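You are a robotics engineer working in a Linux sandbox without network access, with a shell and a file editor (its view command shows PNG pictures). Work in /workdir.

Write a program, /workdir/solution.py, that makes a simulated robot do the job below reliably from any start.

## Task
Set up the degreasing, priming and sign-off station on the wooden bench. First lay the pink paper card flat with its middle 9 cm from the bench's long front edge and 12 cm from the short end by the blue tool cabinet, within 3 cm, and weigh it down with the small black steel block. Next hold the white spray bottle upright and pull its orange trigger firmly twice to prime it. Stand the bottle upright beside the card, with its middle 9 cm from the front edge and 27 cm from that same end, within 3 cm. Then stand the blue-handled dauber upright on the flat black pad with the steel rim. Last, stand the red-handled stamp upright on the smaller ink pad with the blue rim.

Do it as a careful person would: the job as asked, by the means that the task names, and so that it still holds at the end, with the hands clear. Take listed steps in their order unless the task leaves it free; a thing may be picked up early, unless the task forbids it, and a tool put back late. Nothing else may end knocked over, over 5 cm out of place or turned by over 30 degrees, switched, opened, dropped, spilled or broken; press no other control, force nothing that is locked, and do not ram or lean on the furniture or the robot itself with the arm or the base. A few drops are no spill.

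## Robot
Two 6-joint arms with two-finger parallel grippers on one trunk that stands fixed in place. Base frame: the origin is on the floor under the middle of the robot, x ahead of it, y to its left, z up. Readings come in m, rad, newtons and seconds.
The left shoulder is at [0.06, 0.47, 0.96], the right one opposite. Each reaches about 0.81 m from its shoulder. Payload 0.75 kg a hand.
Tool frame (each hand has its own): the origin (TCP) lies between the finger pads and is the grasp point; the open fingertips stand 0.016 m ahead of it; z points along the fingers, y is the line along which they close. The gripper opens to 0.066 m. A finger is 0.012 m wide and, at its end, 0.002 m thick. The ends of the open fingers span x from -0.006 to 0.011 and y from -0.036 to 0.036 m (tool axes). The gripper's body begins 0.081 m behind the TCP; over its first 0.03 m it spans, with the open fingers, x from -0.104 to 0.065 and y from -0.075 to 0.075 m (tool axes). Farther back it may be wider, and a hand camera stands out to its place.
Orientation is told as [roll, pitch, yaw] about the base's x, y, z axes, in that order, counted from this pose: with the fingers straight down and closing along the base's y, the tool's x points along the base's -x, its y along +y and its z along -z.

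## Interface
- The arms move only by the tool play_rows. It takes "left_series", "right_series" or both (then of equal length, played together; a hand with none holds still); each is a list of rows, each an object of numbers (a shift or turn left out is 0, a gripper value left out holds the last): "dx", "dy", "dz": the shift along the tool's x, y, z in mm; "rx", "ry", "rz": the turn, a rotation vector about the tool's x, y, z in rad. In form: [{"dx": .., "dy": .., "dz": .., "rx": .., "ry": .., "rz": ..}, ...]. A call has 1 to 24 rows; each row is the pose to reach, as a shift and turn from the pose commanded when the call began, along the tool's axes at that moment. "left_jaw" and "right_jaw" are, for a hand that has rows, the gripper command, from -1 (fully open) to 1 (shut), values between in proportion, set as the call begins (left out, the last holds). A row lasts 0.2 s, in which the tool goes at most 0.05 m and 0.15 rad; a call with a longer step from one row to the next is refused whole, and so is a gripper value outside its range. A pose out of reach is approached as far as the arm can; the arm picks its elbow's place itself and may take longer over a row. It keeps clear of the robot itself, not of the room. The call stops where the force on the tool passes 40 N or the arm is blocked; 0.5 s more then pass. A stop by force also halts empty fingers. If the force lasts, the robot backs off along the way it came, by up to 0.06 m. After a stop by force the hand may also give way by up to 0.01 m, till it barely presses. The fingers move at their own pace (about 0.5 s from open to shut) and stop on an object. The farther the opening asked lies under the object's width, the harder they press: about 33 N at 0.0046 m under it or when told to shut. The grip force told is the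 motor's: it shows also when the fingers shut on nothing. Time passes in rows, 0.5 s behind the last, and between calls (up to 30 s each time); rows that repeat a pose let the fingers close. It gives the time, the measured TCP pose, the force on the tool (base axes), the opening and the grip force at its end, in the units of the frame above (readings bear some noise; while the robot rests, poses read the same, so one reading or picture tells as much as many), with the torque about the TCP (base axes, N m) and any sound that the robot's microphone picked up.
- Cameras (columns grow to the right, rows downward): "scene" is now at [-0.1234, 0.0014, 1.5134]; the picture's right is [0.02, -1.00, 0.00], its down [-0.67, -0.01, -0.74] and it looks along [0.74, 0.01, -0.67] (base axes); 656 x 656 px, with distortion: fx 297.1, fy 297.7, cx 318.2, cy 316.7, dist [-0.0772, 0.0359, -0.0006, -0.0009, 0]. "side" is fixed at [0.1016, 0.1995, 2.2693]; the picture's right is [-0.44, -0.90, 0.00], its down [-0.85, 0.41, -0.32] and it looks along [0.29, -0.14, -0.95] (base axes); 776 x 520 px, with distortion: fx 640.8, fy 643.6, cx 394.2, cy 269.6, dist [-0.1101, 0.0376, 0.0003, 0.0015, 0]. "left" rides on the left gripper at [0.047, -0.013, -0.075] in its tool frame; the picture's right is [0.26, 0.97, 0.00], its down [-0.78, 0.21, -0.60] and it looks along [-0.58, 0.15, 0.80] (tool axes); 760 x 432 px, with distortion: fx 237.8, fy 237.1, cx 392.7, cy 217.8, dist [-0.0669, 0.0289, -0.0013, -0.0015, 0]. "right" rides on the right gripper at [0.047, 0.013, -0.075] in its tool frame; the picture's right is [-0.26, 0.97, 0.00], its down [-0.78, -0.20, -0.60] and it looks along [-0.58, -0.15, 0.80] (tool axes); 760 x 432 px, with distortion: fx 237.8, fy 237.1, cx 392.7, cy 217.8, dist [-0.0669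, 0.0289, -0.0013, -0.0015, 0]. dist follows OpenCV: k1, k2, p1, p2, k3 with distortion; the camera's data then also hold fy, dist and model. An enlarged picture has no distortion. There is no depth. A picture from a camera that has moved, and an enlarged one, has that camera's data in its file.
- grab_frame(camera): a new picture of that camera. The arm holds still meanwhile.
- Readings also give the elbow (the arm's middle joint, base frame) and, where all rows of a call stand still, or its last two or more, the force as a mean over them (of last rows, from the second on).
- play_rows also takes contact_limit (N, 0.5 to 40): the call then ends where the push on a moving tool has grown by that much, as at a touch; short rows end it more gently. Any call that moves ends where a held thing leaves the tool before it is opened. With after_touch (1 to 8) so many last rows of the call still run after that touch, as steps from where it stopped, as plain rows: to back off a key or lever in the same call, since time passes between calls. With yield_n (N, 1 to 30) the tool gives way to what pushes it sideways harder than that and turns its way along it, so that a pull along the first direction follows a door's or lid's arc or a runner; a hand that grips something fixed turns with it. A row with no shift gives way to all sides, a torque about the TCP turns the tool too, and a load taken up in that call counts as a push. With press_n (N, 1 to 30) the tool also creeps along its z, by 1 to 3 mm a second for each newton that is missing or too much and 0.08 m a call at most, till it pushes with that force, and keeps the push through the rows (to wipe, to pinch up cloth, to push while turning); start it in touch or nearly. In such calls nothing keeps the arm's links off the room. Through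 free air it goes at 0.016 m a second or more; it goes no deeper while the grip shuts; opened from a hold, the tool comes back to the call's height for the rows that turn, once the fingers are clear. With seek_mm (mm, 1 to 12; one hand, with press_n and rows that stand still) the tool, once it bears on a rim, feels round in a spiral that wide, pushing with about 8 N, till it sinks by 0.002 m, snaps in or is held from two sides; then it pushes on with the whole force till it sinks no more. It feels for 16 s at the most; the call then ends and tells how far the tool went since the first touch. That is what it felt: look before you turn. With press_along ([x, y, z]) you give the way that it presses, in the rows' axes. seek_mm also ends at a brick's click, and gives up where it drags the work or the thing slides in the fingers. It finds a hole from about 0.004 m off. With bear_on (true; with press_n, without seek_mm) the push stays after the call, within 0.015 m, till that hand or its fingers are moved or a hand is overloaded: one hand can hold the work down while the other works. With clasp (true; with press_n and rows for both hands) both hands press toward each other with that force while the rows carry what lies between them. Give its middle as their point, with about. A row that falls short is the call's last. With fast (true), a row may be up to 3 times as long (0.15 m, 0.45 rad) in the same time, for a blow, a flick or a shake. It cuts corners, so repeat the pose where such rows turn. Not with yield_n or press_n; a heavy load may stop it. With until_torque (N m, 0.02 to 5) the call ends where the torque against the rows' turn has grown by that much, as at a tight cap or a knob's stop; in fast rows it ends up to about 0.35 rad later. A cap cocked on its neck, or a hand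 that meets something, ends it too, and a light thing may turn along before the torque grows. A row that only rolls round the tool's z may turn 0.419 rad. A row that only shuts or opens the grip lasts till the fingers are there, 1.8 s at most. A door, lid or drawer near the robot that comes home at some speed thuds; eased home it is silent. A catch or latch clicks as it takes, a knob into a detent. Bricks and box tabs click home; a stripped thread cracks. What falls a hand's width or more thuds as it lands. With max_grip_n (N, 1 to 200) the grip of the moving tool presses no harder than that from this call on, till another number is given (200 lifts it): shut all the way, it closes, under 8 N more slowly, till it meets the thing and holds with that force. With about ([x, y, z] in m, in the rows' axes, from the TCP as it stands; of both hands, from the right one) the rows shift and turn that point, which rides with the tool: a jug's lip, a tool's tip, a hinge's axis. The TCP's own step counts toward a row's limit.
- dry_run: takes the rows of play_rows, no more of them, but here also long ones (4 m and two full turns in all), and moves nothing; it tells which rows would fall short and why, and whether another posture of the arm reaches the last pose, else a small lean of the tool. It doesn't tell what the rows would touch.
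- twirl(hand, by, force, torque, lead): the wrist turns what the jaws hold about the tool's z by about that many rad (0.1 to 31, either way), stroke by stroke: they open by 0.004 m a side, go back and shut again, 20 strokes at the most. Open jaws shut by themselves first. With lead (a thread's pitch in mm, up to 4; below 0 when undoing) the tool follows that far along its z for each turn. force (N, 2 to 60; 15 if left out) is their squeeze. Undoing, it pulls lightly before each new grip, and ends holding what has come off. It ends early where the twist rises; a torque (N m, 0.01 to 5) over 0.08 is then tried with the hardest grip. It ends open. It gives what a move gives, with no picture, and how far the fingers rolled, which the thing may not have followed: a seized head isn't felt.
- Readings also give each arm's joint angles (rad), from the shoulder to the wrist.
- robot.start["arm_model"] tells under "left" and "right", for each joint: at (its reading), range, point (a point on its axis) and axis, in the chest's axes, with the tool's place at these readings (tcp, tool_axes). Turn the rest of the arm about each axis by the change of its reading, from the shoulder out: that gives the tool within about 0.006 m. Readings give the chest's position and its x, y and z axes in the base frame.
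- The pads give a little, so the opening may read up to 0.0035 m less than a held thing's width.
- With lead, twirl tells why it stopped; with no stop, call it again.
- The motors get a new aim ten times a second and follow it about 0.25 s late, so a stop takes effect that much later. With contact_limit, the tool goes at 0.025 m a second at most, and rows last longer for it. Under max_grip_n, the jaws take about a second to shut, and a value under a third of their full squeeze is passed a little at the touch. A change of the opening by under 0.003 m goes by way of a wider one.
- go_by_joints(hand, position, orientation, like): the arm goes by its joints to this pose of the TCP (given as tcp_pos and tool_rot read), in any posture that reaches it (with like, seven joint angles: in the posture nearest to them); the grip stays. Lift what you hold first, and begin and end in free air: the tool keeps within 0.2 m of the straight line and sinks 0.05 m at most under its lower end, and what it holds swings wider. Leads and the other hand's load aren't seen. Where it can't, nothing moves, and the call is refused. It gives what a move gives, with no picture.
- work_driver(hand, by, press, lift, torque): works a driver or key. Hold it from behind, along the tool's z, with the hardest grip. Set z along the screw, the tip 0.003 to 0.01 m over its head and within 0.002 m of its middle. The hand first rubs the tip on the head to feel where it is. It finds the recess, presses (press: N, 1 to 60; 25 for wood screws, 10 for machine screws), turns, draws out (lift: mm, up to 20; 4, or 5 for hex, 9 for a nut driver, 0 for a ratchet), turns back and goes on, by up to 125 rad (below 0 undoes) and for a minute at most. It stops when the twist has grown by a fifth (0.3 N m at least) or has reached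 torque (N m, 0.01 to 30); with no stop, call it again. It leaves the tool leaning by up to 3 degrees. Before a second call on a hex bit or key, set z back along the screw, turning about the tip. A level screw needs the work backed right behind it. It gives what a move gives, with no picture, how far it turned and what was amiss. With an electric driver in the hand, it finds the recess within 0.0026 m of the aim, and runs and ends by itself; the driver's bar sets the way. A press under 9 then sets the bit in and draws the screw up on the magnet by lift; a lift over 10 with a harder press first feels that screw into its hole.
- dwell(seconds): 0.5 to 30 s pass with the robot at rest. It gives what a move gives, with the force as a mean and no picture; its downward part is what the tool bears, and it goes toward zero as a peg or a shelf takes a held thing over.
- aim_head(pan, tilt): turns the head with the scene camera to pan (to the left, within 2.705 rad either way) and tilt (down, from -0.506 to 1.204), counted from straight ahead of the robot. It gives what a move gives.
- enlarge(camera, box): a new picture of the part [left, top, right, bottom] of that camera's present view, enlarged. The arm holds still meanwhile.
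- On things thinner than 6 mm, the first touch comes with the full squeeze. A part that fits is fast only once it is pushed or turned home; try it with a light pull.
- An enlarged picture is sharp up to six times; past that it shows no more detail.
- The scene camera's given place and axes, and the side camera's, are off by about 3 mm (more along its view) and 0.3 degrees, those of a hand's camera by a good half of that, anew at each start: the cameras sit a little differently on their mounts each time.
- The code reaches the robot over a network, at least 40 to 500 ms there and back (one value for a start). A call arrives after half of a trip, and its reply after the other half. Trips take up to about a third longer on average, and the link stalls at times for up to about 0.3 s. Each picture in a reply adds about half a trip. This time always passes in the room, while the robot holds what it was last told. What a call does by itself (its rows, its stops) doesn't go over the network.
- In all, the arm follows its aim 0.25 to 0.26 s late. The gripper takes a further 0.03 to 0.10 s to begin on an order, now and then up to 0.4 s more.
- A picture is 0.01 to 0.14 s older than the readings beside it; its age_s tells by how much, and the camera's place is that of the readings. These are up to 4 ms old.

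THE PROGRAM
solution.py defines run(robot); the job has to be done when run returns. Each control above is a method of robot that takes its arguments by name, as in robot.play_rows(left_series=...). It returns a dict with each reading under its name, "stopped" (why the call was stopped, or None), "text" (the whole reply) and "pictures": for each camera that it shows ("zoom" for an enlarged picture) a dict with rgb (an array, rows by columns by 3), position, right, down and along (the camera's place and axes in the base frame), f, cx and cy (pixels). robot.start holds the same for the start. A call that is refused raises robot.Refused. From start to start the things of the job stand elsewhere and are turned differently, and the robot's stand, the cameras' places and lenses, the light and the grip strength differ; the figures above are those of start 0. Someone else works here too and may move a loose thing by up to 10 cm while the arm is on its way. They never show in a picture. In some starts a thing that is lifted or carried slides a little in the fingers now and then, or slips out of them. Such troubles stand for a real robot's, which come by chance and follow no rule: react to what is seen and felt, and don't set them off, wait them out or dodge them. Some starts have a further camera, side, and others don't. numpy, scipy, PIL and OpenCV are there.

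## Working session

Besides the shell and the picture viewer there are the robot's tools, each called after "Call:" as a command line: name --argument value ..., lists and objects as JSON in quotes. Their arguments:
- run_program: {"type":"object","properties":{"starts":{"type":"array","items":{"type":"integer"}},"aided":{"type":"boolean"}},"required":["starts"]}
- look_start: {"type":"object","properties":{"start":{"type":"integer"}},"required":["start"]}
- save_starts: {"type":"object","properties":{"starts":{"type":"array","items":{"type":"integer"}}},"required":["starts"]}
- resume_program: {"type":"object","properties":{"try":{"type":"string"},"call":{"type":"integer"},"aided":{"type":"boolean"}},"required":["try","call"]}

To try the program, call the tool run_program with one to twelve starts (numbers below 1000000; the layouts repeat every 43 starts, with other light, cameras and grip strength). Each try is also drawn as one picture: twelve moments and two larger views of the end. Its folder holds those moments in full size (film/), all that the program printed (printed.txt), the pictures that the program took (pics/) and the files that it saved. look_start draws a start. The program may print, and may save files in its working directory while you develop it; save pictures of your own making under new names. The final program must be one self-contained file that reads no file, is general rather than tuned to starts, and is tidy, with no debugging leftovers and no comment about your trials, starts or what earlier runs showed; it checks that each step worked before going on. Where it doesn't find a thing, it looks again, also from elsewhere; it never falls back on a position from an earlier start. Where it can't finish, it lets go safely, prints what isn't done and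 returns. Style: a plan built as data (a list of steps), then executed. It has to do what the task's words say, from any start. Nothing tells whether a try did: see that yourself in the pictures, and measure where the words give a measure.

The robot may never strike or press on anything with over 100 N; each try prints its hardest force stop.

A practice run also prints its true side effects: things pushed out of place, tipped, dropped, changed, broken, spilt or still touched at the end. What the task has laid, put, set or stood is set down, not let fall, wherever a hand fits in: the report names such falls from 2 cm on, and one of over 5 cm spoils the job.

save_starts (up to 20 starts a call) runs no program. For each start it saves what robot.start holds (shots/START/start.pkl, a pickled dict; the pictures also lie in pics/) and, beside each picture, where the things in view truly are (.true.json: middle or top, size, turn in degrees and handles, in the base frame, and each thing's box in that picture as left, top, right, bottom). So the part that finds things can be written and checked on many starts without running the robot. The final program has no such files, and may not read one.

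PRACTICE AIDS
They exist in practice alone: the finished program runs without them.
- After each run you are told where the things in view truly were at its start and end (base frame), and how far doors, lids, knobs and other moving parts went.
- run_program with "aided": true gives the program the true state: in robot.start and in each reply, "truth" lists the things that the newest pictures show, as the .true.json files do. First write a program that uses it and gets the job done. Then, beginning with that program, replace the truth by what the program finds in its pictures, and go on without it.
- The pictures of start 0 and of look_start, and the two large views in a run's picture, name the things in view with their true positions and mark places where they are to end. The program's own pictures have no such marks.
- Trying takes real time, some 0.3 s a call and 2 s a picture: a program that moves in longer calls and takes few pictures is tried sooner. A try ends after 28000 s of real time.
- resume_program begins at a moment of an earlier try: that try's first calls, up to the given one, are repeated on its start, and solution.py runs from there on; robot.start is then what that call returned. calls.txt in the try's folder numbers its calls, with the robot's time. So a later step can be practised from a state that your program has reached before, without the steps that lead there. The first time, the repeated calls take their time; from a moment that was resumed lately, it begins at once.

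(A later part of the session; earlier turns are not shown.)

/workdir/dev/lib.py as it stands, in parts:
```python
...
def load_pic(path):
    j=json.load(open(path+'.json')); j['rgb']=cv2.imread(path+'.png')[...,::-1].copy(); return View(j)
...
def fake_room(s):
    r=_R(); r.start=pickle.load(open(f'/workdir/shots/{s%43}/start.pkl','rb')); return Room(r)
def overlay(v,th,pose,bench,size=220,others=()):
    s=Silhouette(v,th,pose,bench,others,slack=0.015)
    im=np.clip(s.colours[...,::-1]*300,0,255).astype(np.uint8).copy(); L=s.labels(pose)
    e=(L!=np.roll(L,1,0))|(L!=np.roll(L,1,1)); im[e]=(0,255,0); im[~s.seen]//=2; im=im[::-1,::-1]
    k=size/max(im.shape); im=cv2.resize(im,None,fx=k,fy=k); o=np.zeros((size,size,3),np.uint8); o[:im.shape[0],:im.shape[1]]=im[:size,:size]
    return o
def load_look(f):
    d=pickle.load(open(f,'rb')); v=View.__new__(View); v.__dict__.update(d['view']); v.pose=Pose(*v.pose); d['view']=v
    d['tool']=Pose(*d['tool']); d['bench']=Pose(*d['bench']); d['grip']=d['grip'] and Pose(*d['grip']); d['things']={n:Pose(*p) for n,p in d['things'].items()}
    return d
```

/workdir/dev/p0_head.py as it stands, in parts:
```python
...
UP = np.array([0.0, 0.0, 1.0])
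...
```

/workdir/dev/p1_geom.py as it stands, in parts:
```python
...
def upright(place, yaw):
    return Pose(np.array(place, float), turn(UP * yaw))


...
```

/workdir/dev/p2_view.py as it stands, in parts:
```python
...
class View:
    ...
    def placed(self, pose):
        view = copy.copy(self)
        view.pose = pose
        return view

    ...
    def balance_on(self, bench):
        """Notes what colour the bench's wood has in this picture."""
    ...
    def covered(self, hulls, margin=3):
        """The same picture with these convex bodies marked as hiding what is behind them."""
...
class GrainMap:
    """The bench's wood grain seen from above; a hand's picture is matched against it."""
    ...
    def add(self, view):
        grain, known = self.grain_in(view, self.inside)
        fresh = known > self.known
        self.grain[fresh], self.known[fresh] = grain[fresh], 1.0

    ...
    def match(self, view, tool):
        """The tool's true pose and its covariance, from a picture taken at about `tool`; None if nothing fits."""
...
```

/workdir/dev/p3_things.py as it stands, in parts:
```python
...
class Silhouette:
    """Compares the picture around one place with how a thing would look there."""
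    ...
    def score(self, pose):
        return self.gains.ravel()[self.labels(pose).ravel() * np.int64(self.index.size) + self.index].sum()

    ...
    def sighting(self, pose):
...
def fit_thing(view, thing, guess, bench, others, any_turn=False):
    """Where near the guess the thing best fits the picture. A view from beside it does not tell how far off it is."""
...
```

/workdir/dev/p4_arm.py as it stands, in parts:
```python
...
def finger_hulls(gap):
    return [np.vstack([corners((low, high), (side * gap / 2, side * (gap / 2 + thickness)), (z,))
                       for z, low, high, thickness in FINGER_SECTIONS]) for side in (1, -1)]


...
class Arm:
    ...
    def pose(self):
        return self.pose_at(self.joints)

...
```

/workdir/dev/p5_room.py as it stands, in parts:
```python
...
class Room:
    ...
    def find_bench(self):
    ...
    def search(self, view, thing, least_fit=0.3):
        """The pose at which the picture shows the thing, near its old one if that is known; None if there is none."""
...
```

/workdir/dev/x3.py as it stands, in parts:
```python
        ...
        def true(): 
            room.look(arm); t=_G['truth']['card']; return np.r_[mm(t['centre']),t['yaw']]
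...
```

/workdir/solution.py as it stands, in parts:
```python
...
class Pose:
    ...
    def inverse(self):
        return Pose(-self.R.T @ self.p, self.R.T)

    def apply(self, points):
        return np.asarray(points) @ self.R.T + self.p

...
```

Call:
run_program --starts '[190,191,192,193,194,195,196,197,198,199,200,201]'

```text
start 190: the program ran to its end; ended at 297 s after 180 calls; force stops 0; side effects: none; picture: runs/038_start190/film.png
truly, at the start (base frame, m): index card middle [0.436, -0.327, 0.901], turned -180.0 degrees; fitting bench top top [0.73, 0.75, 0.9], turned -90.0 degrees; setting block middle [0.4, -0.432, 0.912], turned -89.0 degrees; spray bottle middle [0.481, -0.066, 1.035], turned 90.0 degrees; spray bottle trigger middle [0.481, -0.102, 1.125], turned to -0.0 degrees (shut 0.0, open 20.0); primer dauber middle [0.468, 0.32, 0.942], turned 175.0 degrees; primer pad middle [0.464, 0.054, 0.909], turned -168.0 degrees; rubber stamp middle [0.545, -0.389, 0.939], turned 18.0 degrees; ink pad middle [0.657, -0.312, 0.907], turned -48.0 degrees; plastic cup middle [0.5, 0.46, 0.95], turned -180.0 degrees; kitchen scale tare button middle [0.464, 0.625, 0.919], slid to -0.0 (shut 0.0, open 0.002); adhesive nozzle middle [0.64, 0.405, 0.93], turned -180.0 degrees; kitchen scale middle [0.55, 0.68, 0.909], turned -90.0 degrees; adhesive nozzle middle [0.67, 0.485, 0.93], turned -180.0 degrees; sponge middle [0.7, 0.3, 0.916]; adhesive nozzle middle [0.745, 0.43, 0.93], turned -180.0 degrees
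truly, at the end (base frame, m): index card middle [0.477, -0.325, 0.901], turned -180.0 degrees; fitting bench top top [0.73, 0.75, 0.9], turned -90.0 degrees; setting block middle [0.48, -0.325, 0.915], turned -59.0 degrees; spray bottle middle [0.486, -0.168, 1.035], turned 99.0 degrees; spray bottle trigger middle [0.492, -0.204, 1.125], turned to -0.0 degrees (shut 0.0, open 20.0); primer dauber middle [0.461, 0.055, 0.961], turned 179.0 degrees; primer pad middle [0.464, 0.054, 0.909], turned -168.0 degrees; rubber stamp middle [0.652, -0.312, 0.953], turned 42.0 degrees; ink pad middle [0.658, -0.312, 0.907], turned -48.0 degrees; kitchen scale tare button middle [0.464, 0.625, 0.919], slid to -0.0 (shut 0.0, open 0.002); plastic cup middle [0.5, 0.46, 0.95], turned -180.0 degrees; kitchen scale middle [0.55, 0.68, 0.909], turned -90.0 degrees; adhesive nozzle middle [0.64, 0.405, 0.93], turned -180.0 degrees
truly, parts that move: spray bottle trigger turns from 0 (shut) to 20 (open) degrees: -0 at the start, -0 to 20 on the way, -0 at the end; kitchen scale tare button slides from 0 (shut) to 2 (open) mm: -0 at the start, -0 to -0 on the way, -0 at the end; warming oven door turns from 0 (shut) to 110 (open) degrees: 0 at the start, 0 to 0 on the way, 0 at the end; warming oven heat dial turns from 0 (shut) to 270 (open) degrees: -0 at the start, -0 to -0 on the way, -0 at the end; right fitting bench drawer slides from 0 (shut) to 465 (open) mm: 0 at the start, 0 to 0 on the way, 0 at the end
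All steps are done.

start 191: the program ran to its end; ended at 241 s after 147 calls; force stops 0; side effects: none; picture: runs/038_start191/film.png
truly, at the start (base frame, m): index card middle [0.434, -0.173, 0.901], turned -180.0 degrees; fitting bench top top [0.73, 0.85, 0.9], turned -90.0 degrees; setting block middle [0.419, -0.33, 0.912], turned -167.0 degrees; spray bottle middle [0.47, -0.009, 1.035], turned 90.0 degrees; spray bottle trigger middle [0.47, -0.045, 1.125], turned to -0.0 degrees (shut 0.0, open 20.0); primer dauber middle [0.557, 0.414, 0.942], turned -158.0 degrees; primer pad middle [0.462, 0.177, 0.909], turned -148.0 degrees; rubber stamp middle [0.649, -0.264, 0.939], turned 169.0 degrees; ink pad middle [0.659, -0.187, 0.907], turned 12.0 degrees; warming oven door middle [0.711, -0.134, 1.215], turned to 0.0 degrees (shut 0.0, open 110.0); warming oven heat dial middle [0.694, -0.24, 0.972], turned to -0.0 degrees (shut 0.0, open 270.0)
truly, at the end (base frame, m): index card middle [0.474, -0.23, 0.901], turned 180.0 degrees; fitting bench top top [0.73, 0.85, 0.9], turned -90.0 degrees; setting block middle [0.473, -0.228, 0.915], turned 179.0 degrees; spray bottle middle [0.473, -0.078, 1.035], turned 87.0 degrees; spray bottle trigger middle [0.471, -0.114, 1.125], turned to -0.0 degrees (shut 0.0, open 20.0); primer dauber middle [0.461, 0.176, 0.961], turned -149.0 degrees; primer pad middle [0.462, 0.177, 0.909], turned -148.0 degrees; rubber stamp middle [0.661, -0.185, 0.953], turned -179.0 degrees; ink pad middle [0.659, -0.187, 0.907], turned 12.0 degrees; plastic cup middle [0.5, 0.56, 0.95], turned -180.0 degrees; kitchen scale tare button middle [0.464, 0.725, 0.919], slid to -0.0 (shut 0.0, open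 0.002); adhesive nozzle middle [0.64, 0.505, 0.93], turned -180.0 degrees; kitchen scale middle [0.55, 0.78, 0.909], turned -90.0 degrees
truly, parts that move: spray bottle trigger turns from 0 (shut) to 20 (open) degrees: -0 at the start, -0 to 20 on the way, -0 at the end; warming oven door turns from 0 (shut) to 110 (open) degrees: 0 at the start, 0 to 0 on the way, 0 at the end; warming oven heat dial turns from 0 (shut) to 270 (open) degrees: -0 at the start, -0 to -0 on the way, -0 at the end; kitchen scale tare button slides from 0 (shut) to 2 (open) mm: -0 at the start, -0 to -0 on the way, -0 at the end; right fitting bench drawer slides from 0 (shut) to 465 (open) mm: 0 at the start, 0 to 0 on the way, 0 at the end
All steps are done.

start 192: the program ran to its end; ended at 249 s after 142 calls; force stops 0; side effects: none; picture: runs/038_start192/film.png
truly, at the start (base frame, m): index card middle [0.427, -0.234, 0.901], turned -180.0 degrees; fitting bench top top [0.73, 0.85, 0.9], turned -90.0 degrees; setting block middle [0.432, -0.33, 0.912], turned 51.0 degrees; spray bottle middle [0.413, -0.063, 1.035], turned 90.0 degrees; spray bottle trigger middle [0.413, -0.099, 1.125], turned to -0.0 degrees (shut 0.0, open 20.0); primer dauber middle [0.461, 0.232, 0.942], turned 134.0 degrees; primer pad middle [0.436, 0.126, 0.909], turned -109.0 degrees; rubber stamp middle [0.66, -0.266, 0.939], turned -51.0 degrees; ink pad middle [0.615, -0.077, 0.907], turned -3.0 degrees; warming oven door middle [0.711, -0.134, 1.215], turned to 0.0 degrees (shut 0.0, open 110.0); warming oven heat dial middle [0.694, -0.24, 0.972], turned to -0.0 degrees (shut 0.0, open 270.0)
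truly, at the end (base frame, m): index card middle [0.474, -0.226, 0.901], turned -179.0 degrees; fitting bench top top [0.73, 0.85, 0.9], turned -90.0 degrees; setting block middle [0.476, -0.225, 0.915], turned 62.0 degrees; spray bottle middle [0.47, -0.07, 1.035], turned 103.0 degrees; spray bottle trigger middle [0.478, -0.106, 1.125], turned to -0.0 degrees (shut 0.0, open 20.0); primer dauber middle [0.434, 0.123, 0.961], turned 74.0 degrees; primer pad middle [0.436, 0.126, 0.909], turned -109.0 degrees; rubber stamp middle [0.617, -0.074, 0.953], turned -22.0 degrees; ink pad middle [0.615, -0.077, 0.907], turned -3.0 degrees; plastic cup middle [0.5, 0.56, 0.95], turned -180.0 degrees; kitchen scale tare button middle [0.464, 0.725, 0.919], slid to -0.0 (shut 0.0, open 0.002); adhesive nozzle middle [0.64, 0.505, 0.93], turned -180.0 degrees; kitchen scale middle [0.55, 0.78, 0.909], turned -90.0 degrees
truly, parts that move: spray bottle trigger turns from 0 (shut) to 20 (open) degrees: -0 at the start, -0 to 20 on the way, -0 at the end; warming oven door turns from 0 (shut) to 110 (open) degrees: 0 at the start, 0 to 0 on the way, 0 at the end; warming oven heat dial turns from 0 (shut) to 270 (open) degrees: -0 at the start, -0 to -0 on the way, -0 at the end; kitchen scale tare button slides from 0 (shut) to 2 (open) mm: -0 at the start, -0 to -0 on the way, -0 at the end; right fitting bench drawer slides from 0 (shut) to 465 (open) mm: 0 at the start, 0 to 0 on the way, 0 at the end
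All steps are done.

start 193: the program ran to its end; ended at 311 s after 202 calls; force stops 0; side effects: none; picture: runs/038_start193/film.png
truly, at the start (base frame, m): index card middle [0.47, -0.07, 0.901], turned 180.0 degrees; fitting bench top top [0.73, 0.85, 0.9], turned -90.0 degrees; setting block middle [0.449, -0.323, 0.912], turned 167.0 degrees; spray bottle middle [0.43, 0.047, 1.035], turned 90.0 degrees; spray bottle trigger middle [0.43, 0.011, 1.125], turned to -0.0 degrees (shut 0.0, open 20.0); primer dauber middle [0.425, 0.345, 0.942], turned 118.0 degrees; primer pad middle [0.512, 0.32, 0.909], turned 90.0 degrees; rubber stamp middle [0.601, -0.203, 0.939], turned 109.0 degrees; ink pad middle [0.458, -0.245, 0.907], turned -172.0 degrees
truly, at the end (base frame, m): index card middle [0.473, -0.216, 0.901], turned 179.0 degrees; fitting bench top top [0.73, 0.85, 0.9], turned -90.0 degrees; setting block middle [0.477, -0.197, 0.915], turned -180.0 degrees; spray bottle middle [0.471, -0.075, 1.035], turned 84.0 degrees; spray bottle trigger middle [0.468, -0.111, 1.125], turned to -0.0 degrees (shut 0.0, open 20.0); primer dauber middle [0.512, 0.317, 0.961], turned 92.0 degrees; primer pad middle [0.512, 0.32, 0.909], turned 90.0 degrees; rubber stamp middle [0.458, -0.281, 0.954], turned 175.0 degrees; ink pad middle [0.457, -0.282, 0.908], turned 176.0 degrees; plastic cup middle [0.5, 0.56, 0.95], turned 180.0 degrees; kitchen scale tare button middle [0.464, 0.725, 0.919], slid to -0.0 (shut 0.0, open 0.002); adhesive nozzle middle [0.64, 0.505, 0.93], turned 180.0 degrees; kitchen scale middle [0.55, 0.78, 0.909], turned -90.0 degrees
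truly, parts that move: spray bottle trigger turns from 0 (shut) to 20 (open) degrees: -0 at the start, -0 to 20 on the way, -0 at the end; kitchen scale tare button slides from 0 (shut) to 2 (open) mm: -0 at the start, -0 to -0 on the way, -0 at the end; warming oven heat dial turns from 0 (shut) to 270 (open) degrees: -0 at the start, -0 to -0 on the way, -0 at the end; warming oven door turns from 0 (shut) to 110 (open) degrees: 0 at the start, 0 to 0 on the way, 0 at the end; right fitting bench drawer slides from 0 (shut) to 465 (open) mm: 0 at the start, 0 to 0 on the way, 0 at the end
All steps are done.

start 194: the program ran to its end; ended at 325 s after 191 calls; force stops 0; side effects: none; picture: runs/038_start194/film.png
truly, at the start (base frame, m): index card middle [0.483, -0.146, 0.901], turned 180.0 degrees; fitting bench top top [0.78, 0.8, 0.9], turned -90.0 degrees; setting block middle [0.521, -0.375, 0.912], turned -5.0 degrees; spray bottle middle [0.524, -0.04, 1.035], turned 90.0 degrees; spray bottle trigger middle [0.524, -0.076, 1.125], turned to -0.0 degrees (shut 0.0, open 20.0); primer dauber middle [0.518, 0.291, 0.942], turned 177.0 degrees; primer pad middle [0.546, 0.121, 0.909], turned 69.0 degrees; rubber stamp middle [0.498, -0.255, 0.939], turned -48.0 degrees; ink pad middle [0.697, -0.296, 0.907], turned 124.0 degrees; plastic cup middle [0.55, 0.51, 0.95], turned 180.0 degrees; kitchen scale tare button middle [0.514, 0.675, 0.919], slid to -0.0 (shut 0.0, open 0.002); adhesive nozzle middle [0.69, 0.455, 0.93], turned 180.0 degrees; adhesive nozzle middle [0.72, 0.535, 0.93], turned 180.0 degrees; kitchen scale middle [0.6, 0.73, 0.909], turned -90.0 degrees; sponge middle [0.75, 0.35, 0.916]
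truly, at the end (base frame, m): index card middle [0.524, -0.279, 0.901], turned 180.0 degrees; fitting bench top top [0.78, 0.8, 0.9], turned -90.0 degrees; setting block middle [0.527, -0.278, 0.915], turned 1.0 degrees; spray bottle middle [0.527, -0.131, 1.035], turned 96.0 degrees; spray bottle trigger middle [0.531, -0.168, 1.125], turned to -0.0 degrees (shut 0.0, open 20.0); primer dauber middle [0.544, 0.12, 0.961], turned 109.0 degrees; primer pad middle [0.546, 0.121, 0.909], turned 69.0 degrees; rubber stamp middle [0.701, -0.296, 0.953], turned -108.0 degrees; ink pad middle [0.698, -0.296, 0.907], turned 124.0 degrees; plastic cup middle [0.55, 0.51, 0.95], turned 180.0 degrees; kitchen scale tare button middle [0.514, 0.675, 0.919], slid to -0.0 (shut 0.0, open 0.002)
truly, parts that move: spray bottle trigger turns from 0 (shut) to 20 (open) degrees: -0 at the start, -0 to 20 on the way, -0 at the end; kitchen scale tare button slides from 0 (shut) to 2 (open) mm: -0 at the start, -0 to -0 on the way, -0 at the end; warming oven heat dial turns from 0 (shut) to 270 (open) degrees: -0 at the start, -0 to -0 on the way, -0 at the end; warming oven door turns from 0 (shut) to 110 (open) degrees: 0 at the start, 0 to 0 on the way, 0 at the end; right fitting bench drawer slides from 0 (shut) to 465 (open) mm: 0 at the start, 0 to 0 on the way, 0 at the end
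All steps are done.

start 195: the program ran to its end; ended at 235 s after 140 calls; force stops 0; side effects: none; picture: runs/038_start195/film.png
truly, at the start (base frame, m): index card middle [0.389, -0.184, 0.901], turned -180.0 degrees; fitting bench top top [0.68, 0.85, 0.9], turned -90.0 degrees; setting block middle [0.42, -0.33, 0.912], turned 143.0 degrees; spray bottle middle [0.413, -0.007, 1.035], turned 90.0 degrees; spray bottle trigger middle [0.413, -0.043, 1.125], turned to -0.0 degrees (shut 0.0, open 20.0); primer dauber middle [0.349, 0.344, 0.942], turned 124.0 degrees; primer pad middle [0.403, 0.135, 0.909], turned 78.0 degrees; rubber stamp middle [0.495, -0.222, 0.939], turned 92.0 degrees; ink pad middle [0.579, -0.118, 0.907], turned -142.0 degrees; warming oven door middle [0.661, -0.134, 1.215], turned to 0.0 degrees (shut 0.0, open 110.0); warming oven heat dial middle [0.644, -0.24, 0.972], turned to -0.0 degrees (shut 0.0, open 270.0); measuring jug middle [0.63, 0.24, 0.972], turned 20.0 degrees
truly, at the end (base frame, m): index card middle [0.408, -0.228, 0.901], turned -179.0 degrees; fitting bench top top [0.68, 0.85, 0.9], turned -90.0 degrees; setting block middle [0.412, -0.227, 0.915], turned 151.0 degrees; spray bottle middle [0.427, -0.079, 1.035], turned 96.0 degrees; spray bottle trigger middle [0.431, -0.116, 1.125], turned to -0.0 degrees (shut 0.0, open 20.0); primer dauber middle [0.403, 0.135, 0.961], turned 78.0 degrees; primer pad middle [0.403, 0.135, 0.909], turned 78.0 degrees; rubber stamp middle [0.579, -0.118, 0.953], turned 63.0 degrees; ink pad middle [0.579, -0.118, 0.907], turned -142.0 degrees; plastic cup middle [0.45, 0.56, 0.95], turned -180.0 degrees; kitchen scale tare button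 middle [0.414, 0.725, 0.919], slid to -0.0 (shut 0.0, open 0.002); adhesive nozzle middle [0.59, 0.505, 0.93], turned -180.0 degrees; kitchen scale middle [0.5, 0.78, 0.909], turned -90.0 degrees; adhesive nozzle middle [0.62, 0.585, 0.93], turned -180.0 degrees
truly, parts that move: spray bottle trigger turns from 0 (shut) to 20 (open) degrees: -0 at the start, -0 to 20 on the way, -0 at the end; warming oven door turns from 0 (shut) to 110 (open) degrees: 0 at the start, 0 to 0 on the way, 0 at the end; warming oven heat dial turns from 0 (shut) to 270 (open) degrees: -0 at the start, -0 to -0 on the way, -0 at the end; kitchen scale tare button slides from 0 (shut) to 2 (open) mm: -0 at the start, -0 to -0 on the way, -0 at the end; right fitting bench drawer slides from 0 (shut) to 465 (open) mm: 0 at the start, 0 to 0 on the way, 0 at the end
All steps are done.

start 196: the program ran to its end; ended at 223 s after 155 calls; force stops 0; side effects: none; picture: runs/038_start196/film.png
truly, at the start (base frame, m): index card middle [0.486, -0.182, 0.901], turned -180.0 degrees; fitting bench top top [0.78, 0.9, 0.9], turned -90.0 degrees; setting block middle [0.48, -0.27, 0.912], turned -180.0 degrees; spray bottle middle [0.499, 0.024, 1.035], turned 90.0 degrees; spray bottle trigger middle [0.499, -0.012, 1.125], turned to -0.0 degrees (shut 0.0, open 20.0); primer dauber middle [0.48, 0.445, 0.942], turned 56.0 degrees; primer pad middle [0.528, 0.226, 0.909], turned -30.0 degrees; rubber stamp middle [0.612, -0.116, 0.939], turned -176.0 degrees; ink pad middle [0.676, -0.243, 0.907], turned -105.0 degrees
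truly, at the end (base frame, m): index card middle [0.525, -0.181, 0.901], turned -180.0 degrees; fitting bench top top [0.78, 0.9, 0.9], turned -90.0 degrees; setting block middle [0.528, -0.181, 0.915], turned -179.0 degrees; spray bottle middle [0.521, -0.026, 1.035], turned 82.0 degrees; spray bottle trigger middle [0.516, -0.063, 1.125], turned to -0.0 degrees (shut 0.0, open 20.0); primer dauber middle [0.529, 0.221, 0.961], turned -35.0 degrees; primer pad middle [0.528, 0.226, 0.909], turned -30.0 degrees; rubber stamp middle [0.678, -0.239, 0.953], turned 174.0 degrees; ink pad middle [0.677, -0.243, 0.907], turned -106.0 degrees; plastic cup middle [0.55, 0.61, 0.95], turned -180.0 degrees; kitchen scale tare button middle [0.514, 0.775, 0.919], slid to -0.0 (shut 0.0, open 0.002)
truly, parts that move: spray bottle trigger turns from 0 (shut) to 20 (open) degrees: -0 at the start, -0 to 20 on the way, -0 at the end; kitchen scale tare button slides from 0 (shut) to 2 (open) mm: -0 at the start, -0 to -0 on the way, -0 at the end; warming oven heat dial turns from 0 (shut) to 270 (open) degrees: -0 at the start, -0 to -0 on the way, -0 at the end; warming oven door turns from 0 (shut) to 110 (open) degrees: 0 at the start, 0 to 0 on the way, 0 at the end; right fitting bench drawer slides from 0 (shut) to 465 (open) mm: 0 at the start, 0 to 0 on the way, 0 at the end
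All steps are done.

start 197: the program ran to its end; ended at 256 s after 162 calls; force stops 0; side effects: none; picture: runs/038_start197/film.png
truly, at the start (base frame, m): index card middle [0.446, -0.249, 0.901], turned -180.0 degrees; fitting bench top top [0.73, 0.75, 0.9], turned -90.0 degrees; setting block middle [0.479, -0.429, 0.912], turned -118.0 degrees; spray bottle middle [0.456, -0.095, 1.035], turned 90.0 degrees; spray bottle trigger middle [0.456, -0.131, 1.125], turned to -0.0 degrees (shut 0.0, open 20.0); primer dauber middle [0.413, 0.211, 0.942], turned 146.0 degrees; primer pad middle [0.419, 0.024, 0.909], turned 90.0 degrees; rubber stamp middle [0.547, -0.323, 0.939], turned 84.0 degrees; ink pad middle [0.638, -0.192, 0.907], turned 6.0 degrees; plastic cup middle [0.5, 0.46, 0.95], turned -180.0 degrees; kitchen scale tare button middle [0.464, 0.625, 0.919], slid to -0.0 (shut 0.0, open 0.002); adhesive nozzle middle [0.64, 0.405, 0.93], turned -180.0 degrees; kitchen scale middle [0.55, 0.68, 0.909], turned -90.0 degrees; adhesive nozzle middle [0.67, 0.485, 0.93], turned -180.0 degrees; sponge middle [0.7, 0.3, 0.916]; adhesive nozzle middle [0.745, 0.43, 0.93], turned -180.0 degrees
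truly, at the end (base frame, m): index card middle [0.46, -0.315, 0.901], turned -178.0 degrees; fitting bench top top [0.73, 0.75, 0.9], turned -90.0 degrees; setting block middle [0.461, -0.314, 0.915], turned -118.0 degrees; spray bottle middle [0.489, -0.165, 1.035], turned 90.0 degrees; spray bottle trigger middle [0.488, -0.201, 1.125], turned to -0.0 degrees (shut 0.0, open 20.0); primer dauber middle [0.42, 0.023, 0.961], turned 90.0 degrees; primer pad middle [0.419, 0.024, 0.909], turned 90.0 degrees; rubber stamp middle [0.638, -0.192, 0.953], turned 71.0 degrees; ink pad middle [0.639, -0.192, 0.907], turned 6.0 degrees; plastic cup middle [0.5, 0.46, 0.95], turned -180.0 degrees; kitchen scale tare button middle [0.464, 0.625, 0.919], slid to -0.0 (shut 0.0, open 0.002); kitchen scale middle [0.55, 0.68, 0.909], turned -90.0 degrees
truly, parts that move: spray bottle trigger turns from 0 (shut) to 20 (open) degrees: -0 at the start, -0 to 20 on the way, -0 at the end; kitchen scale tare button slides from 0 (shut) to 2 (open) mm: -0 at the start, -0 to -0 on the way, -0 at the end; warming oven door turns from 0 (shut) to 110 (open) degrees: 0 at the start, 0 to 0 on the way, 0 at the end; warming oven heat dial turns from 0 (shut) to 270 (open) degrees: -0 at the start, -0 to -0 on the way, -0 at the end; right fitting bench drawer slides from 0 (shut) to 465 (open) mm: 0 at the start, 0 to 0 on the way, 0 at the end
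All steps are done.

start 198: the program ran to its end; ended at 306 s after 203 calls; force stops 0; side effects: none; picture: runs/038_start198/film.png
truly, at the start (base frame, m): index card middle [0.438, -0.209, 0.901], turned 180.0 degrees; setting block middle [0.43, -0.32, 0.912], turned 180.0 degrees; spray bottle middle [0.468, 0.036, 1.035], turned 90.0 degrees; spray bottle trigger middle [0.468, 0.0, 1.125], turned to -0.0 degrees (shut 0.0, open 20.0); primer dauber middle [0.451, 0.388, 0.942], turned 25.0 degrees; primer pad middle [0.459, 0.18, 0.909], turned -1.0 degrees; rubber stamp middle [0.437, -0.272, 0.939], turned 171.0 degrees; ink pad middle [0.648, -0.237, 0.907], turned 38.0 degrees; plastic cup middle [0.5, 0.56, 0.95], turned 180.0 degrees; adhesive nozzle middle [0.64, 0.505, 0.93], turned 180.0 degrees; kitchen scale tare button middle [0.464, 0.725, 0.919], slid to -0.0 (shut 0.0, open 0.002); adhesive nozzle middle [0.67, 0.585, 0.93], turned 180.0 degrees; sponge middle [0.7, 0.4, 0.916]; measuring jug middle [0.68, 0.24, 0.972], turned 20.0 degrees; kitchen scale middle [0.55, 0.78, 0.909], turned -90.0 degrees; adhesive nozzle middle [0.745, 0.53, 0.93], turned 180.0 degrees
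truly, at the end (base frame, m): index card middle [0.476, -0.228, 0.901], turned -179.0 degrees; fitting bench top top [0.73, 0.85, 0.9], turned -90.0 degrees; setting block middle [0.476, -0.228, 0.915], turned 151.0 degrees; spray bottle middle [0.477, -0.076, 1.035], turned 82.0 degrees; spray bottle trigger middle [0.472, -0.113, 1.125], turned to -0.0 degrees (shut 0.0, open 20.0); primer dauber middle [0.459, 0.178, 0.961], turned 2.0 degrees; primer pad middle [0.459, 0.18, 0.909], turned -1.0 degrees; rubber stamp middle [0.642, -0.239, 0.953], turned -171.0 degrees; ink pad middle [0.649, -0.236, 0.907], turned 38.0 degrees; plastic cup middle [0.5, 0.56, 0.95], turned 180.0 degrees; kitchen scale tare button middle [0.464, 0.725, 0.919], slid to -0.0 (shut 0.0, open 0.002); adhesive nozzle middle [0.64, 0.505, 0.93], turned 180.0 degrees; kitchen scale middle [0.55, 0.78, 0.909], turned -90.0 degrees
truly, parts that move: spray bottle trigger turns from 0 (shut) to 20 (open) degrees: -0 at the start, -0 to 20 on the way, -0 at the end; kitchen scale tare button slides from 0 (shut) to 2 (open) mm: -0 at the start, -0 to -0 on the way, -0 at the end; warming oven heat dial turns from 0 (shut) to 270 (open) degrees: -0 at the start, -0 to -0 on the way, -0 at the end; warming oven door turns from 0 (shut) to 110 (open) degrees: 0 at the start, 0 to 0 on the way, 0 at the end; right fitting bench drawer slides from 0 (shut) to 465 (open) mm: 0 at the start, 0 to 0 on the way, 0 at the end
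Planning anew: the ink pad is not where it was.
Setback: the ink pad is no longer at its place.
Planning anew: the stamp is not where it was.
All steps are done.

start 199: the program ran to its end; ended at 245 s after 168 calls; force stops 0; side effects: none; picture: runs/038_start199/film.png
truly, at the start (base frame, m): index card middle [0.46, -0.158, 0.901], turned 180.0 degrees; fitting bench top top [0.73, 0.85, 0.9], turned -90.0 degrees; setting block middle [0.43, -0.32, 0.912], turned 180.0 degrees; spray bottle middle [0.416, 0.01, 1.035], turned 90.0 degrees; spray bottle trigger middle [0.416, -0.026, 1.125], turned to -0.0 degrees (shut 0.0, open 20.0); primer dauber middle [0.529, 0.324, 0.942], turned 52.0 degrees; primer pad middle [0.513, 0.117, 0.909], turned 92.0 degrees; rubber stamp middle [0.477, -0.245, 0.939], turned 106.0 degrees; ink pad middle [0.614, -0.142, 0.907], turned -60.0 degrees; warming oven door middle [0.711, -0.134, 1.215], turned to 0.0 degrees (shut 0.0, open 110.0); warming oven heat dial middle [0.694, -0.24, 0.972], turned to -0.0 degrees (shut 0.0, open 270.0)
truly, at the end (base frame, m): index card middle [0.473, -0.227, 0.901], turned -179.0 degrees; fitting bench top top [0.73, 0.85, 0.9], turned -90.0 degrees; setting block middle [0.476, -0.228, 0.915], turned -178.0 degrees; spray bottle middle [0.468, -0.077, 1.035], turned 95.0 degrees; spray bottle trigger middle [0.471, -0.113, 1.125], turned to -0.0 degrees (shut 0.0, open 20.0); primer dauber middle [0.512, 0.115, 0.961], turned 62.0 degrees; primer pad middle [0.513, 0.117, 0.909], turned 92.0 degrees; rubber stamp middle [0.618, -0.141, 0.953], turned 121.0 degrees; ink pad middle [0.615, -0.142, 0.907], turned -61.0 degrees; plastic cup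 middle [0.5, 0.56, 0.95], turned 180.0 degrees; kitchen scale tare button middle [0.464, 0.725, 0.919], slid to -0.0 (shut 0.0, open 0.002); adhesive nozzle middle [0.64, 0.505, 0.93], turned 180.0 degrees; kitchen scale middle [0.55, 0.78, 0.909], turned -90.0 degrees
truly, parts that move: spray bottle trigger turns from 0 (shut) to 20 (open) degrees: -0 at the start, -0 to 20 on the way, -0 at the end; warming oven door turns from 0 (shut) to 110 (open) degrees: 0 at the start, 0 to 0 on the way, 0 at the end; warming oven heat dial turns from 0 (shut) to 270 (open) degrees: -0 at the start, -0 to -0 on the way, -0 at the end; kitchen scale tare button slides from 0 (shut) to 2 (open) mm: -0 at the start, -0 to -0 on the way, -0 at the end; right fitting bench drawer slides from 0 (shut) to 465 (open) mm: 0 at the start, 0 to 0 on the way, 0 at the end
All steps are done.

start 200: the program ran to its end; ended at 236 s after 151 calls; force stops 0; side effects: none; picture: runs/038_start200/film.png
truly, at the start (base frame, m): index card middle [0.38, -0.103, 0.901], turned 180.0 degrees; fitting bench top top [0.68, 0.85, 0.9], turned -90.0 degrees; setting block middle [0.382, -0.334, 0.912], turned 91.0 degrees; spray bottle middle [0.393, 0.057, 1.035], turned 90.0 degrees; spray bottle trigger middle [0.393, 0.021, 1.125], turned to -0.0 degrees (shut 0.0, open 20.0); primer dauber middle [0.348, 0.299, 0.942], turned 15.0 degrees; primer pad middle [0.423, 0.168, 0.909], turned 180.0 degrees; rubber stamp middle [0.447, -0.293, 0.939], turned -130.0 degrees; ink pad middle [0.601, -0.146, 0.907], turned 103.0 degrees; warming oven door middle [0.661, -0.134, 1.215], turned to 0.0 degrees (shut 0.0, open 110.0); warming oven heat dial middle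 [0.644, -0.24, 0.972], turned to -0.0 degrees (shut 0.0, open 270.0); measuring jug middle [0.63, 0.24, 0.972], turned 20.0 degrees; right fitting bench drawer middle [0.547, 0.111, 0.777], slid to 0.0 (shut 0.0, open 0.465)
truly, at the end (base frame, m): index card middle [0.423, -0.213, 0.901], turned 179.0 degrees; fitting bench top top [0.68, 0.85, 0.9], turned -90.0 degrees; setting block middle [0.424, -0.209, 0.915], turned 88.0 degrees; spray bottle middle [0.428, -0.08, 1.035], turned 107.0 degrees; spray bottle trigger middle [0.438, -0.115, 1.125], turned to -0.0 degrees (shut 0.0, open 20.0); primer dauber middle [0.426, 0.165, 0.961], turned -6.0 degrees; primer pad middle [0.423, 0.168, 0.909], turned 180.0 degrees; rubber stamp middle [0.604, -0.146, 0.953], turned -78.0 degrees; ink pad middle [0.602, -0.146, 0.907], turned 103.0 degrees; plastic cup middle [0.45, 0.56, 0.95], turned 180.0 degrees; kitchen scale tare button middle [0.414, 0.725, 0.919], slid to -0.0 (shut 0.0, open 0.002); adhesive nozzle middle [0.59, 0.505, 0.93], turned 180.0 degrees; kitchen scale middle [0.5, 0.78, 0.909], turned -90.0 degrees; adhesive nozzle middle [0.62, 0.585, 0.93], turned 180.0 degrees
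truly, parts that move: spray bottle trigger turns from 0 (shut) to 20 (open) degrees: -0 at the start, -0 to 20 on the way, -0 at the end; warming oven door turns from 0 (shut) to 110 (open) degrees: 0 at the start, 0 to 0 on the way, 0 at the end; warming oven heat dial turns from 0 (shut) to 270 (open) degrees: -0 at the start, -0 to -0 on the way, -0 at the end; right fitting bench drawer slides from 0 (shut) to 465 (open) mm: 0 at the start, 0 to 0 on the way, 0 at the end; kitchen scale tare button slides from 0 (shut) to 2 (open) mm: -0 at the start, -0 to -0 on the way, -0 at the end
Planning anew: the dauber is not where it was.
Planning anew: the dauber is not where it was.
All steps are done.

start 201: the program ran to its end; ended at 239 s after 150 calls; force stops 0; side effects: none; picture: runs/038_start201/film.png
truly, at the start (base frame, m): index card middle [0.491, -0.191, 0.901], turned -180.0 degrees; fitting bench top top [0.78, 0.85, 0.9], turned -90.0 degrees; setting block middle [0.51, -0.329, 0.912], turned -107.0 degrees; spray bottle middle [0.526, 0.032, 1.035], turned 90.0 degrees; spray bottle trigger middle [0.526, -0.004, 1.125], turned to -0.0 degrees (shut 0.0, open 20.0); primer dauber middle [0.58, 0.381, 0.942], turned -2.0 degrees; primer pad middle [0.471, 0.183, 0.909], turned -177.0 degrees; rubber stamp middle [0.721, -0.269, 0.939], turned 16.0 degrees; ink pad middle [0.643, -0.174, 0.907], turned -65.0 degrees
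truly, at the end (base frame, m): index card middle [0.526, -0.229, 0.901], turned -180.0 degrees; fitting bench top top [0.78, 0.85, 0.9], turned -90.0 degrees; setting block middle [0.527, -0.227, 0.915], turned -90.0 degrees; spray bottle middle [0.531, -0.085, 1.035], turned 84.0 degrees; spray bottle trigger middle [0.527, -0.121, 1.125], turned to -0.0 degrees (shut 0.0, open 20.0); primer dauber middle [0.473, 0.181, 0.961], turned 2.0 degrees; primer pad middle [0.471, 0.183, 0.909], turned -177.0 degrees; rubber stamp middle [0.646, -0.173, 0.953], turned 39.0 degrees; ink pad middle [0.644, -0.173, 0.907], turned -65.0 degrees; plastic cup middle [0.55, 0.56, 0.95], turned -180.0 degrees; kitchen scale tare button middle [0.514, 0.725, 0.919], slid to -0.0 (shut 0.0, open 0.002)
truly, parts that move: spray bottle trigger turns from 0 (shut) to 20 (open) degrees: -0 at the start, -0 to 20 on the way, -0 at the end; kitchen scale tare button slides from 0 (shut) to 2 (open) mm: -0 at the start, -0 to -0 on the way, -0 at the end; right fitting bench drawer slides from 0 (shut) to 465 (open) mm: 0 at the start, 0 to 0 on the way, 0 at the end; warming oven heat dial turns from 0 (shut) to 270 (open) degrees: -0 at the start, -0 to -0 on the way, 0 at the end; warming oven door turns from 0 (shut) to 110 (open) degrees: 0 at the start, 0 to 0 on the way, 0 at the end
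All steps are done.
```

```bash
cd /workdir; cp solution.py dev_bak8/solution_038.py; cat > dev/t36.py <<'E'
exec(open('/workdir/dev/lib.py').read())
def corner(st):
    for f in glob.glob(f'shots/{st%43}/**/*.true.json',recursive=True):
        j=json.load(open(f)); j=j if isinstance(j,list) else next(v for v in j.values() if isinstance(v,list))
        for t in j:
            if t['name']=='fitting bench top':
                c=t.get('top') or t.get('centre'); return np.array([c[0]-.35,c[1]-1.2])
B,C,Bo=[],[],[]
for run in sorted(glob.glob('runs/029_*')+glob.glob('runs/030_*')+glob.glob('runs/034_*')+glob.glob('runs/037_*')):
    st=int(run.split('start')[1]); c=corner(st); looks=sorted(glob.glob(run+'/look*.pkl'))
    if c is None or not looks: continue
    d=load_look(looks[-1]); B.append([*(d['bench'].p[:2]-c)*1000,np.degrees(d['bench'].yaw)])
    for n,L in (('card',C),('bottle',Bo)):
        L.append((d['bench'].inverse().apply(d['things'][n].p)[:2]-(np.array(d['truth'][n]['centre'][:2])-c))*1000)
for n,L in (('bench origin est-true, yaw',B),('card on bench est-true',C),('bottle on bench est-true',Bo)):
    L=np.array(L); print(n,len(L),'mean',L.mean(0).round(1),'std',L.std(0).round(1),'min',L.min(0).round(1),'max',L.max(0).round(1))
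E
python3 dev/t36.py; ls runs/038_start198/pics/*zoom.png | xargs -n1 basename | tr '\n' ' '; grep enlarge runs/038_start198/calls.txt | tr '\n' '|'
```

```text
bench origin est-true, yaw 42 mean [ 4.9  1.9 -0. ] std [4.1 3.1 0.2] min [-2.9 -3.5 -0.5] max [14.3  7.6  0.4]
card on bench est-true 42 mean [-3.8 -1.4] std [1.1 2. ] min [-6.9 -5.9] max [-1.6  3.8]
bottle on bench est-true 42 mean [-6.   1.9] std [1.7 1.8] min [-13.3  -3.5] max [-2.1  5.1]
004_zoom.png 005_zoom.png 006_zoom.png 007_zoom.png 008_zoom.png 097_zoom.png 099_zoom.png 137_zoom.png 196_zoom.png 201_zoom.png 202_zoom.png 203_zoom.png 204_zoom.png 235_zoom.png 236_zoom.png 237_zoom.png 238_zoom.png 3 6.8 s enlarge|4 7.1 s enlarge|5 7.3 s enlarge|6 7.4 s enlarge|7 7.6 s enlarge|79 119.0 s enlarge|81 121.2 s enlarge|113 163.9 s enlarge|165 250.2 s enlarge|169 259.9 s enlarge|170 260.1 s enlarge|171 260.3 s enlarge|172 260.4 s enlarge|200 305.1 s enlarge|201 305.3 s enlarge|202 305.5 s enlarge|203 305.6 s enlarge|
```

```bash
cd /workdir; python3 - <<'E'
import cv2,numpy as np,glob,os
P='runs/038_start198/pics/'
fs=[f for f in sorted(glob.glob(P+'*_right.png')) if 178<=int(os.path.basename(f)[:3])<=214][:9]
h=[]
for f in fs:
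    i=cv2.resize(cv2.imread(f),(420,239)); cv2.putText(i,os.path.basename(f)[:3],(4,18),0,0.6,(0,255,255),2); h.append(i)
while len(h)%3: h.append(h[0]*0)
z=[cv2.resize(cv2.imread(P+f'{n}_zoom.png'),(420,420)) for n in ('006','196','202')]
cv2.imwrite('m.png',np.vstack([np.hstack(z)]+[np.hstack(h[k:k+3]) for k in range(0,len(h),3)]))
E
```

```text
(no output)
```

View /workdir/m.png

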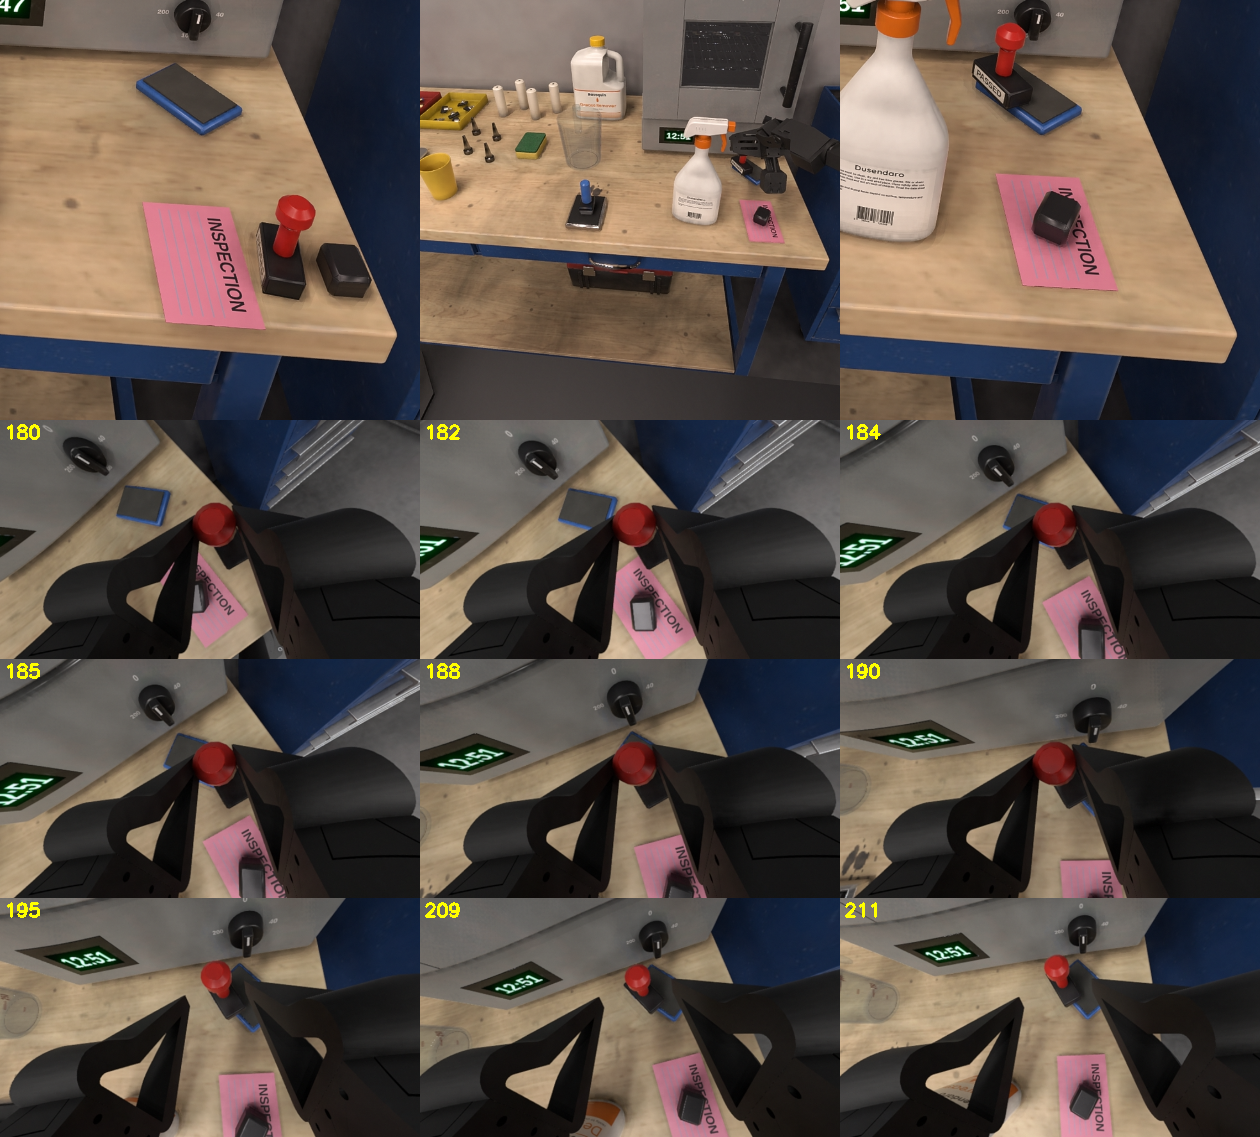

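```bash
cd /workdir; cat > dev/t37.py <<'E'
exec(open('/workdir/dev/lib.py').read())
P='runs/038_start198/pics/'
room=fake_room(198); room.bench=find_bench(load_pic(P+'004_zoom')); room.grain=GrainMap(room.bench)
for n in ('006','007','008','005'):
    v=load_pic(P+n+'_zoom'); v.balance_on(room.bench); room.grain.add(v)
v=load_pic(P+'006_zoom'); v.balance_on(room.bench); pad=room.things['ink pad']; pad.pose=room.search(v,pad); first=pad.pose
print('pad',pad.pose.p.round(3),round(np.degrees(pad.pose.yaw)))
arm=room.arms['right']; stamp=room.things['stamp']; corr=None; tiles=[]
for n in (180,182,184,185,188,190):
    v=load_pic(P+f'{n}_right'); read=v.pose*arm.mount.inverse()
    tool=read if corr is None else read*corr
    v.pose=tool*arm.mount
    v=v.covered([tool.apply(h) for h in finger_hulls(0.026)]); v.balance_on(room.bench)
    for _ in range(2):
        m=room.grain.match(v.placed(tool*arm.mount),tool)
        if m: tool=m[0]
    corr=read.inverse()*tool; v=v.placed(tool*arm.mount)
    stamp.pose=upright(tool.apply([0.003,0,0.002])-UP*0.066,0.0)
    stamp.pose=max((upright(stamp.pose.p,a) for a in np.arange(0,np.pi,0.1)),key=Silhouette(v,stamp,stamp.pose,room.bench).score)
    pad.pose=first; s=Silhouette(v,pad,first,room.bench,[stamp],slack=0.025); e=s.sighting(first); f=fit_thing(v,pad,first,room.bench,[stamp])
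    print(n,bool(m),'exp',round(e.fit,2),round(e.in_view,2),'found',round(f.fit,2),round(f.in_view,2),((f.pose.p-first.p)*1000).round()[:2],round(np.degrees(f.pose.yaw-first.yaw)),'scores',round(s.score(first)),round(s.score(f.pose)))
    tiles.append(np.vstack([overlay(v,pad,first,room.bench,200),overlay(v,pad,f.pose,room.bench,200)]))
cv2.imwrite('m.png',np.hstack(tiles))
E
python3 dev/t37.py
```

```text
pad [ 0.649 -0.239  0.9  ] 38
180 True exp 0.77 1.0 found 0.78 0.99 [-0.  0.] -1 scores 3266 3293
182 True exp 0.6 0.81 found 0.71 0.78 [-2.  0.] -1 scores 2235 2519
184 True exp 0.24 0.32 found 0.38 0.33 [ 3. 23.] 90 scores 402 611
185 True exp 0.26 0.31 found 0.39 0.31 [ 3. 23.] 90 scores 402 591
188 True exp 0.09 0.15 found -0.06 0.02 [-25. -17.] 0 scores -291 -21
190 True exp 0.0 0.0 found 0.0 0.0 [-8. -8.] 0 scores -14 0
```

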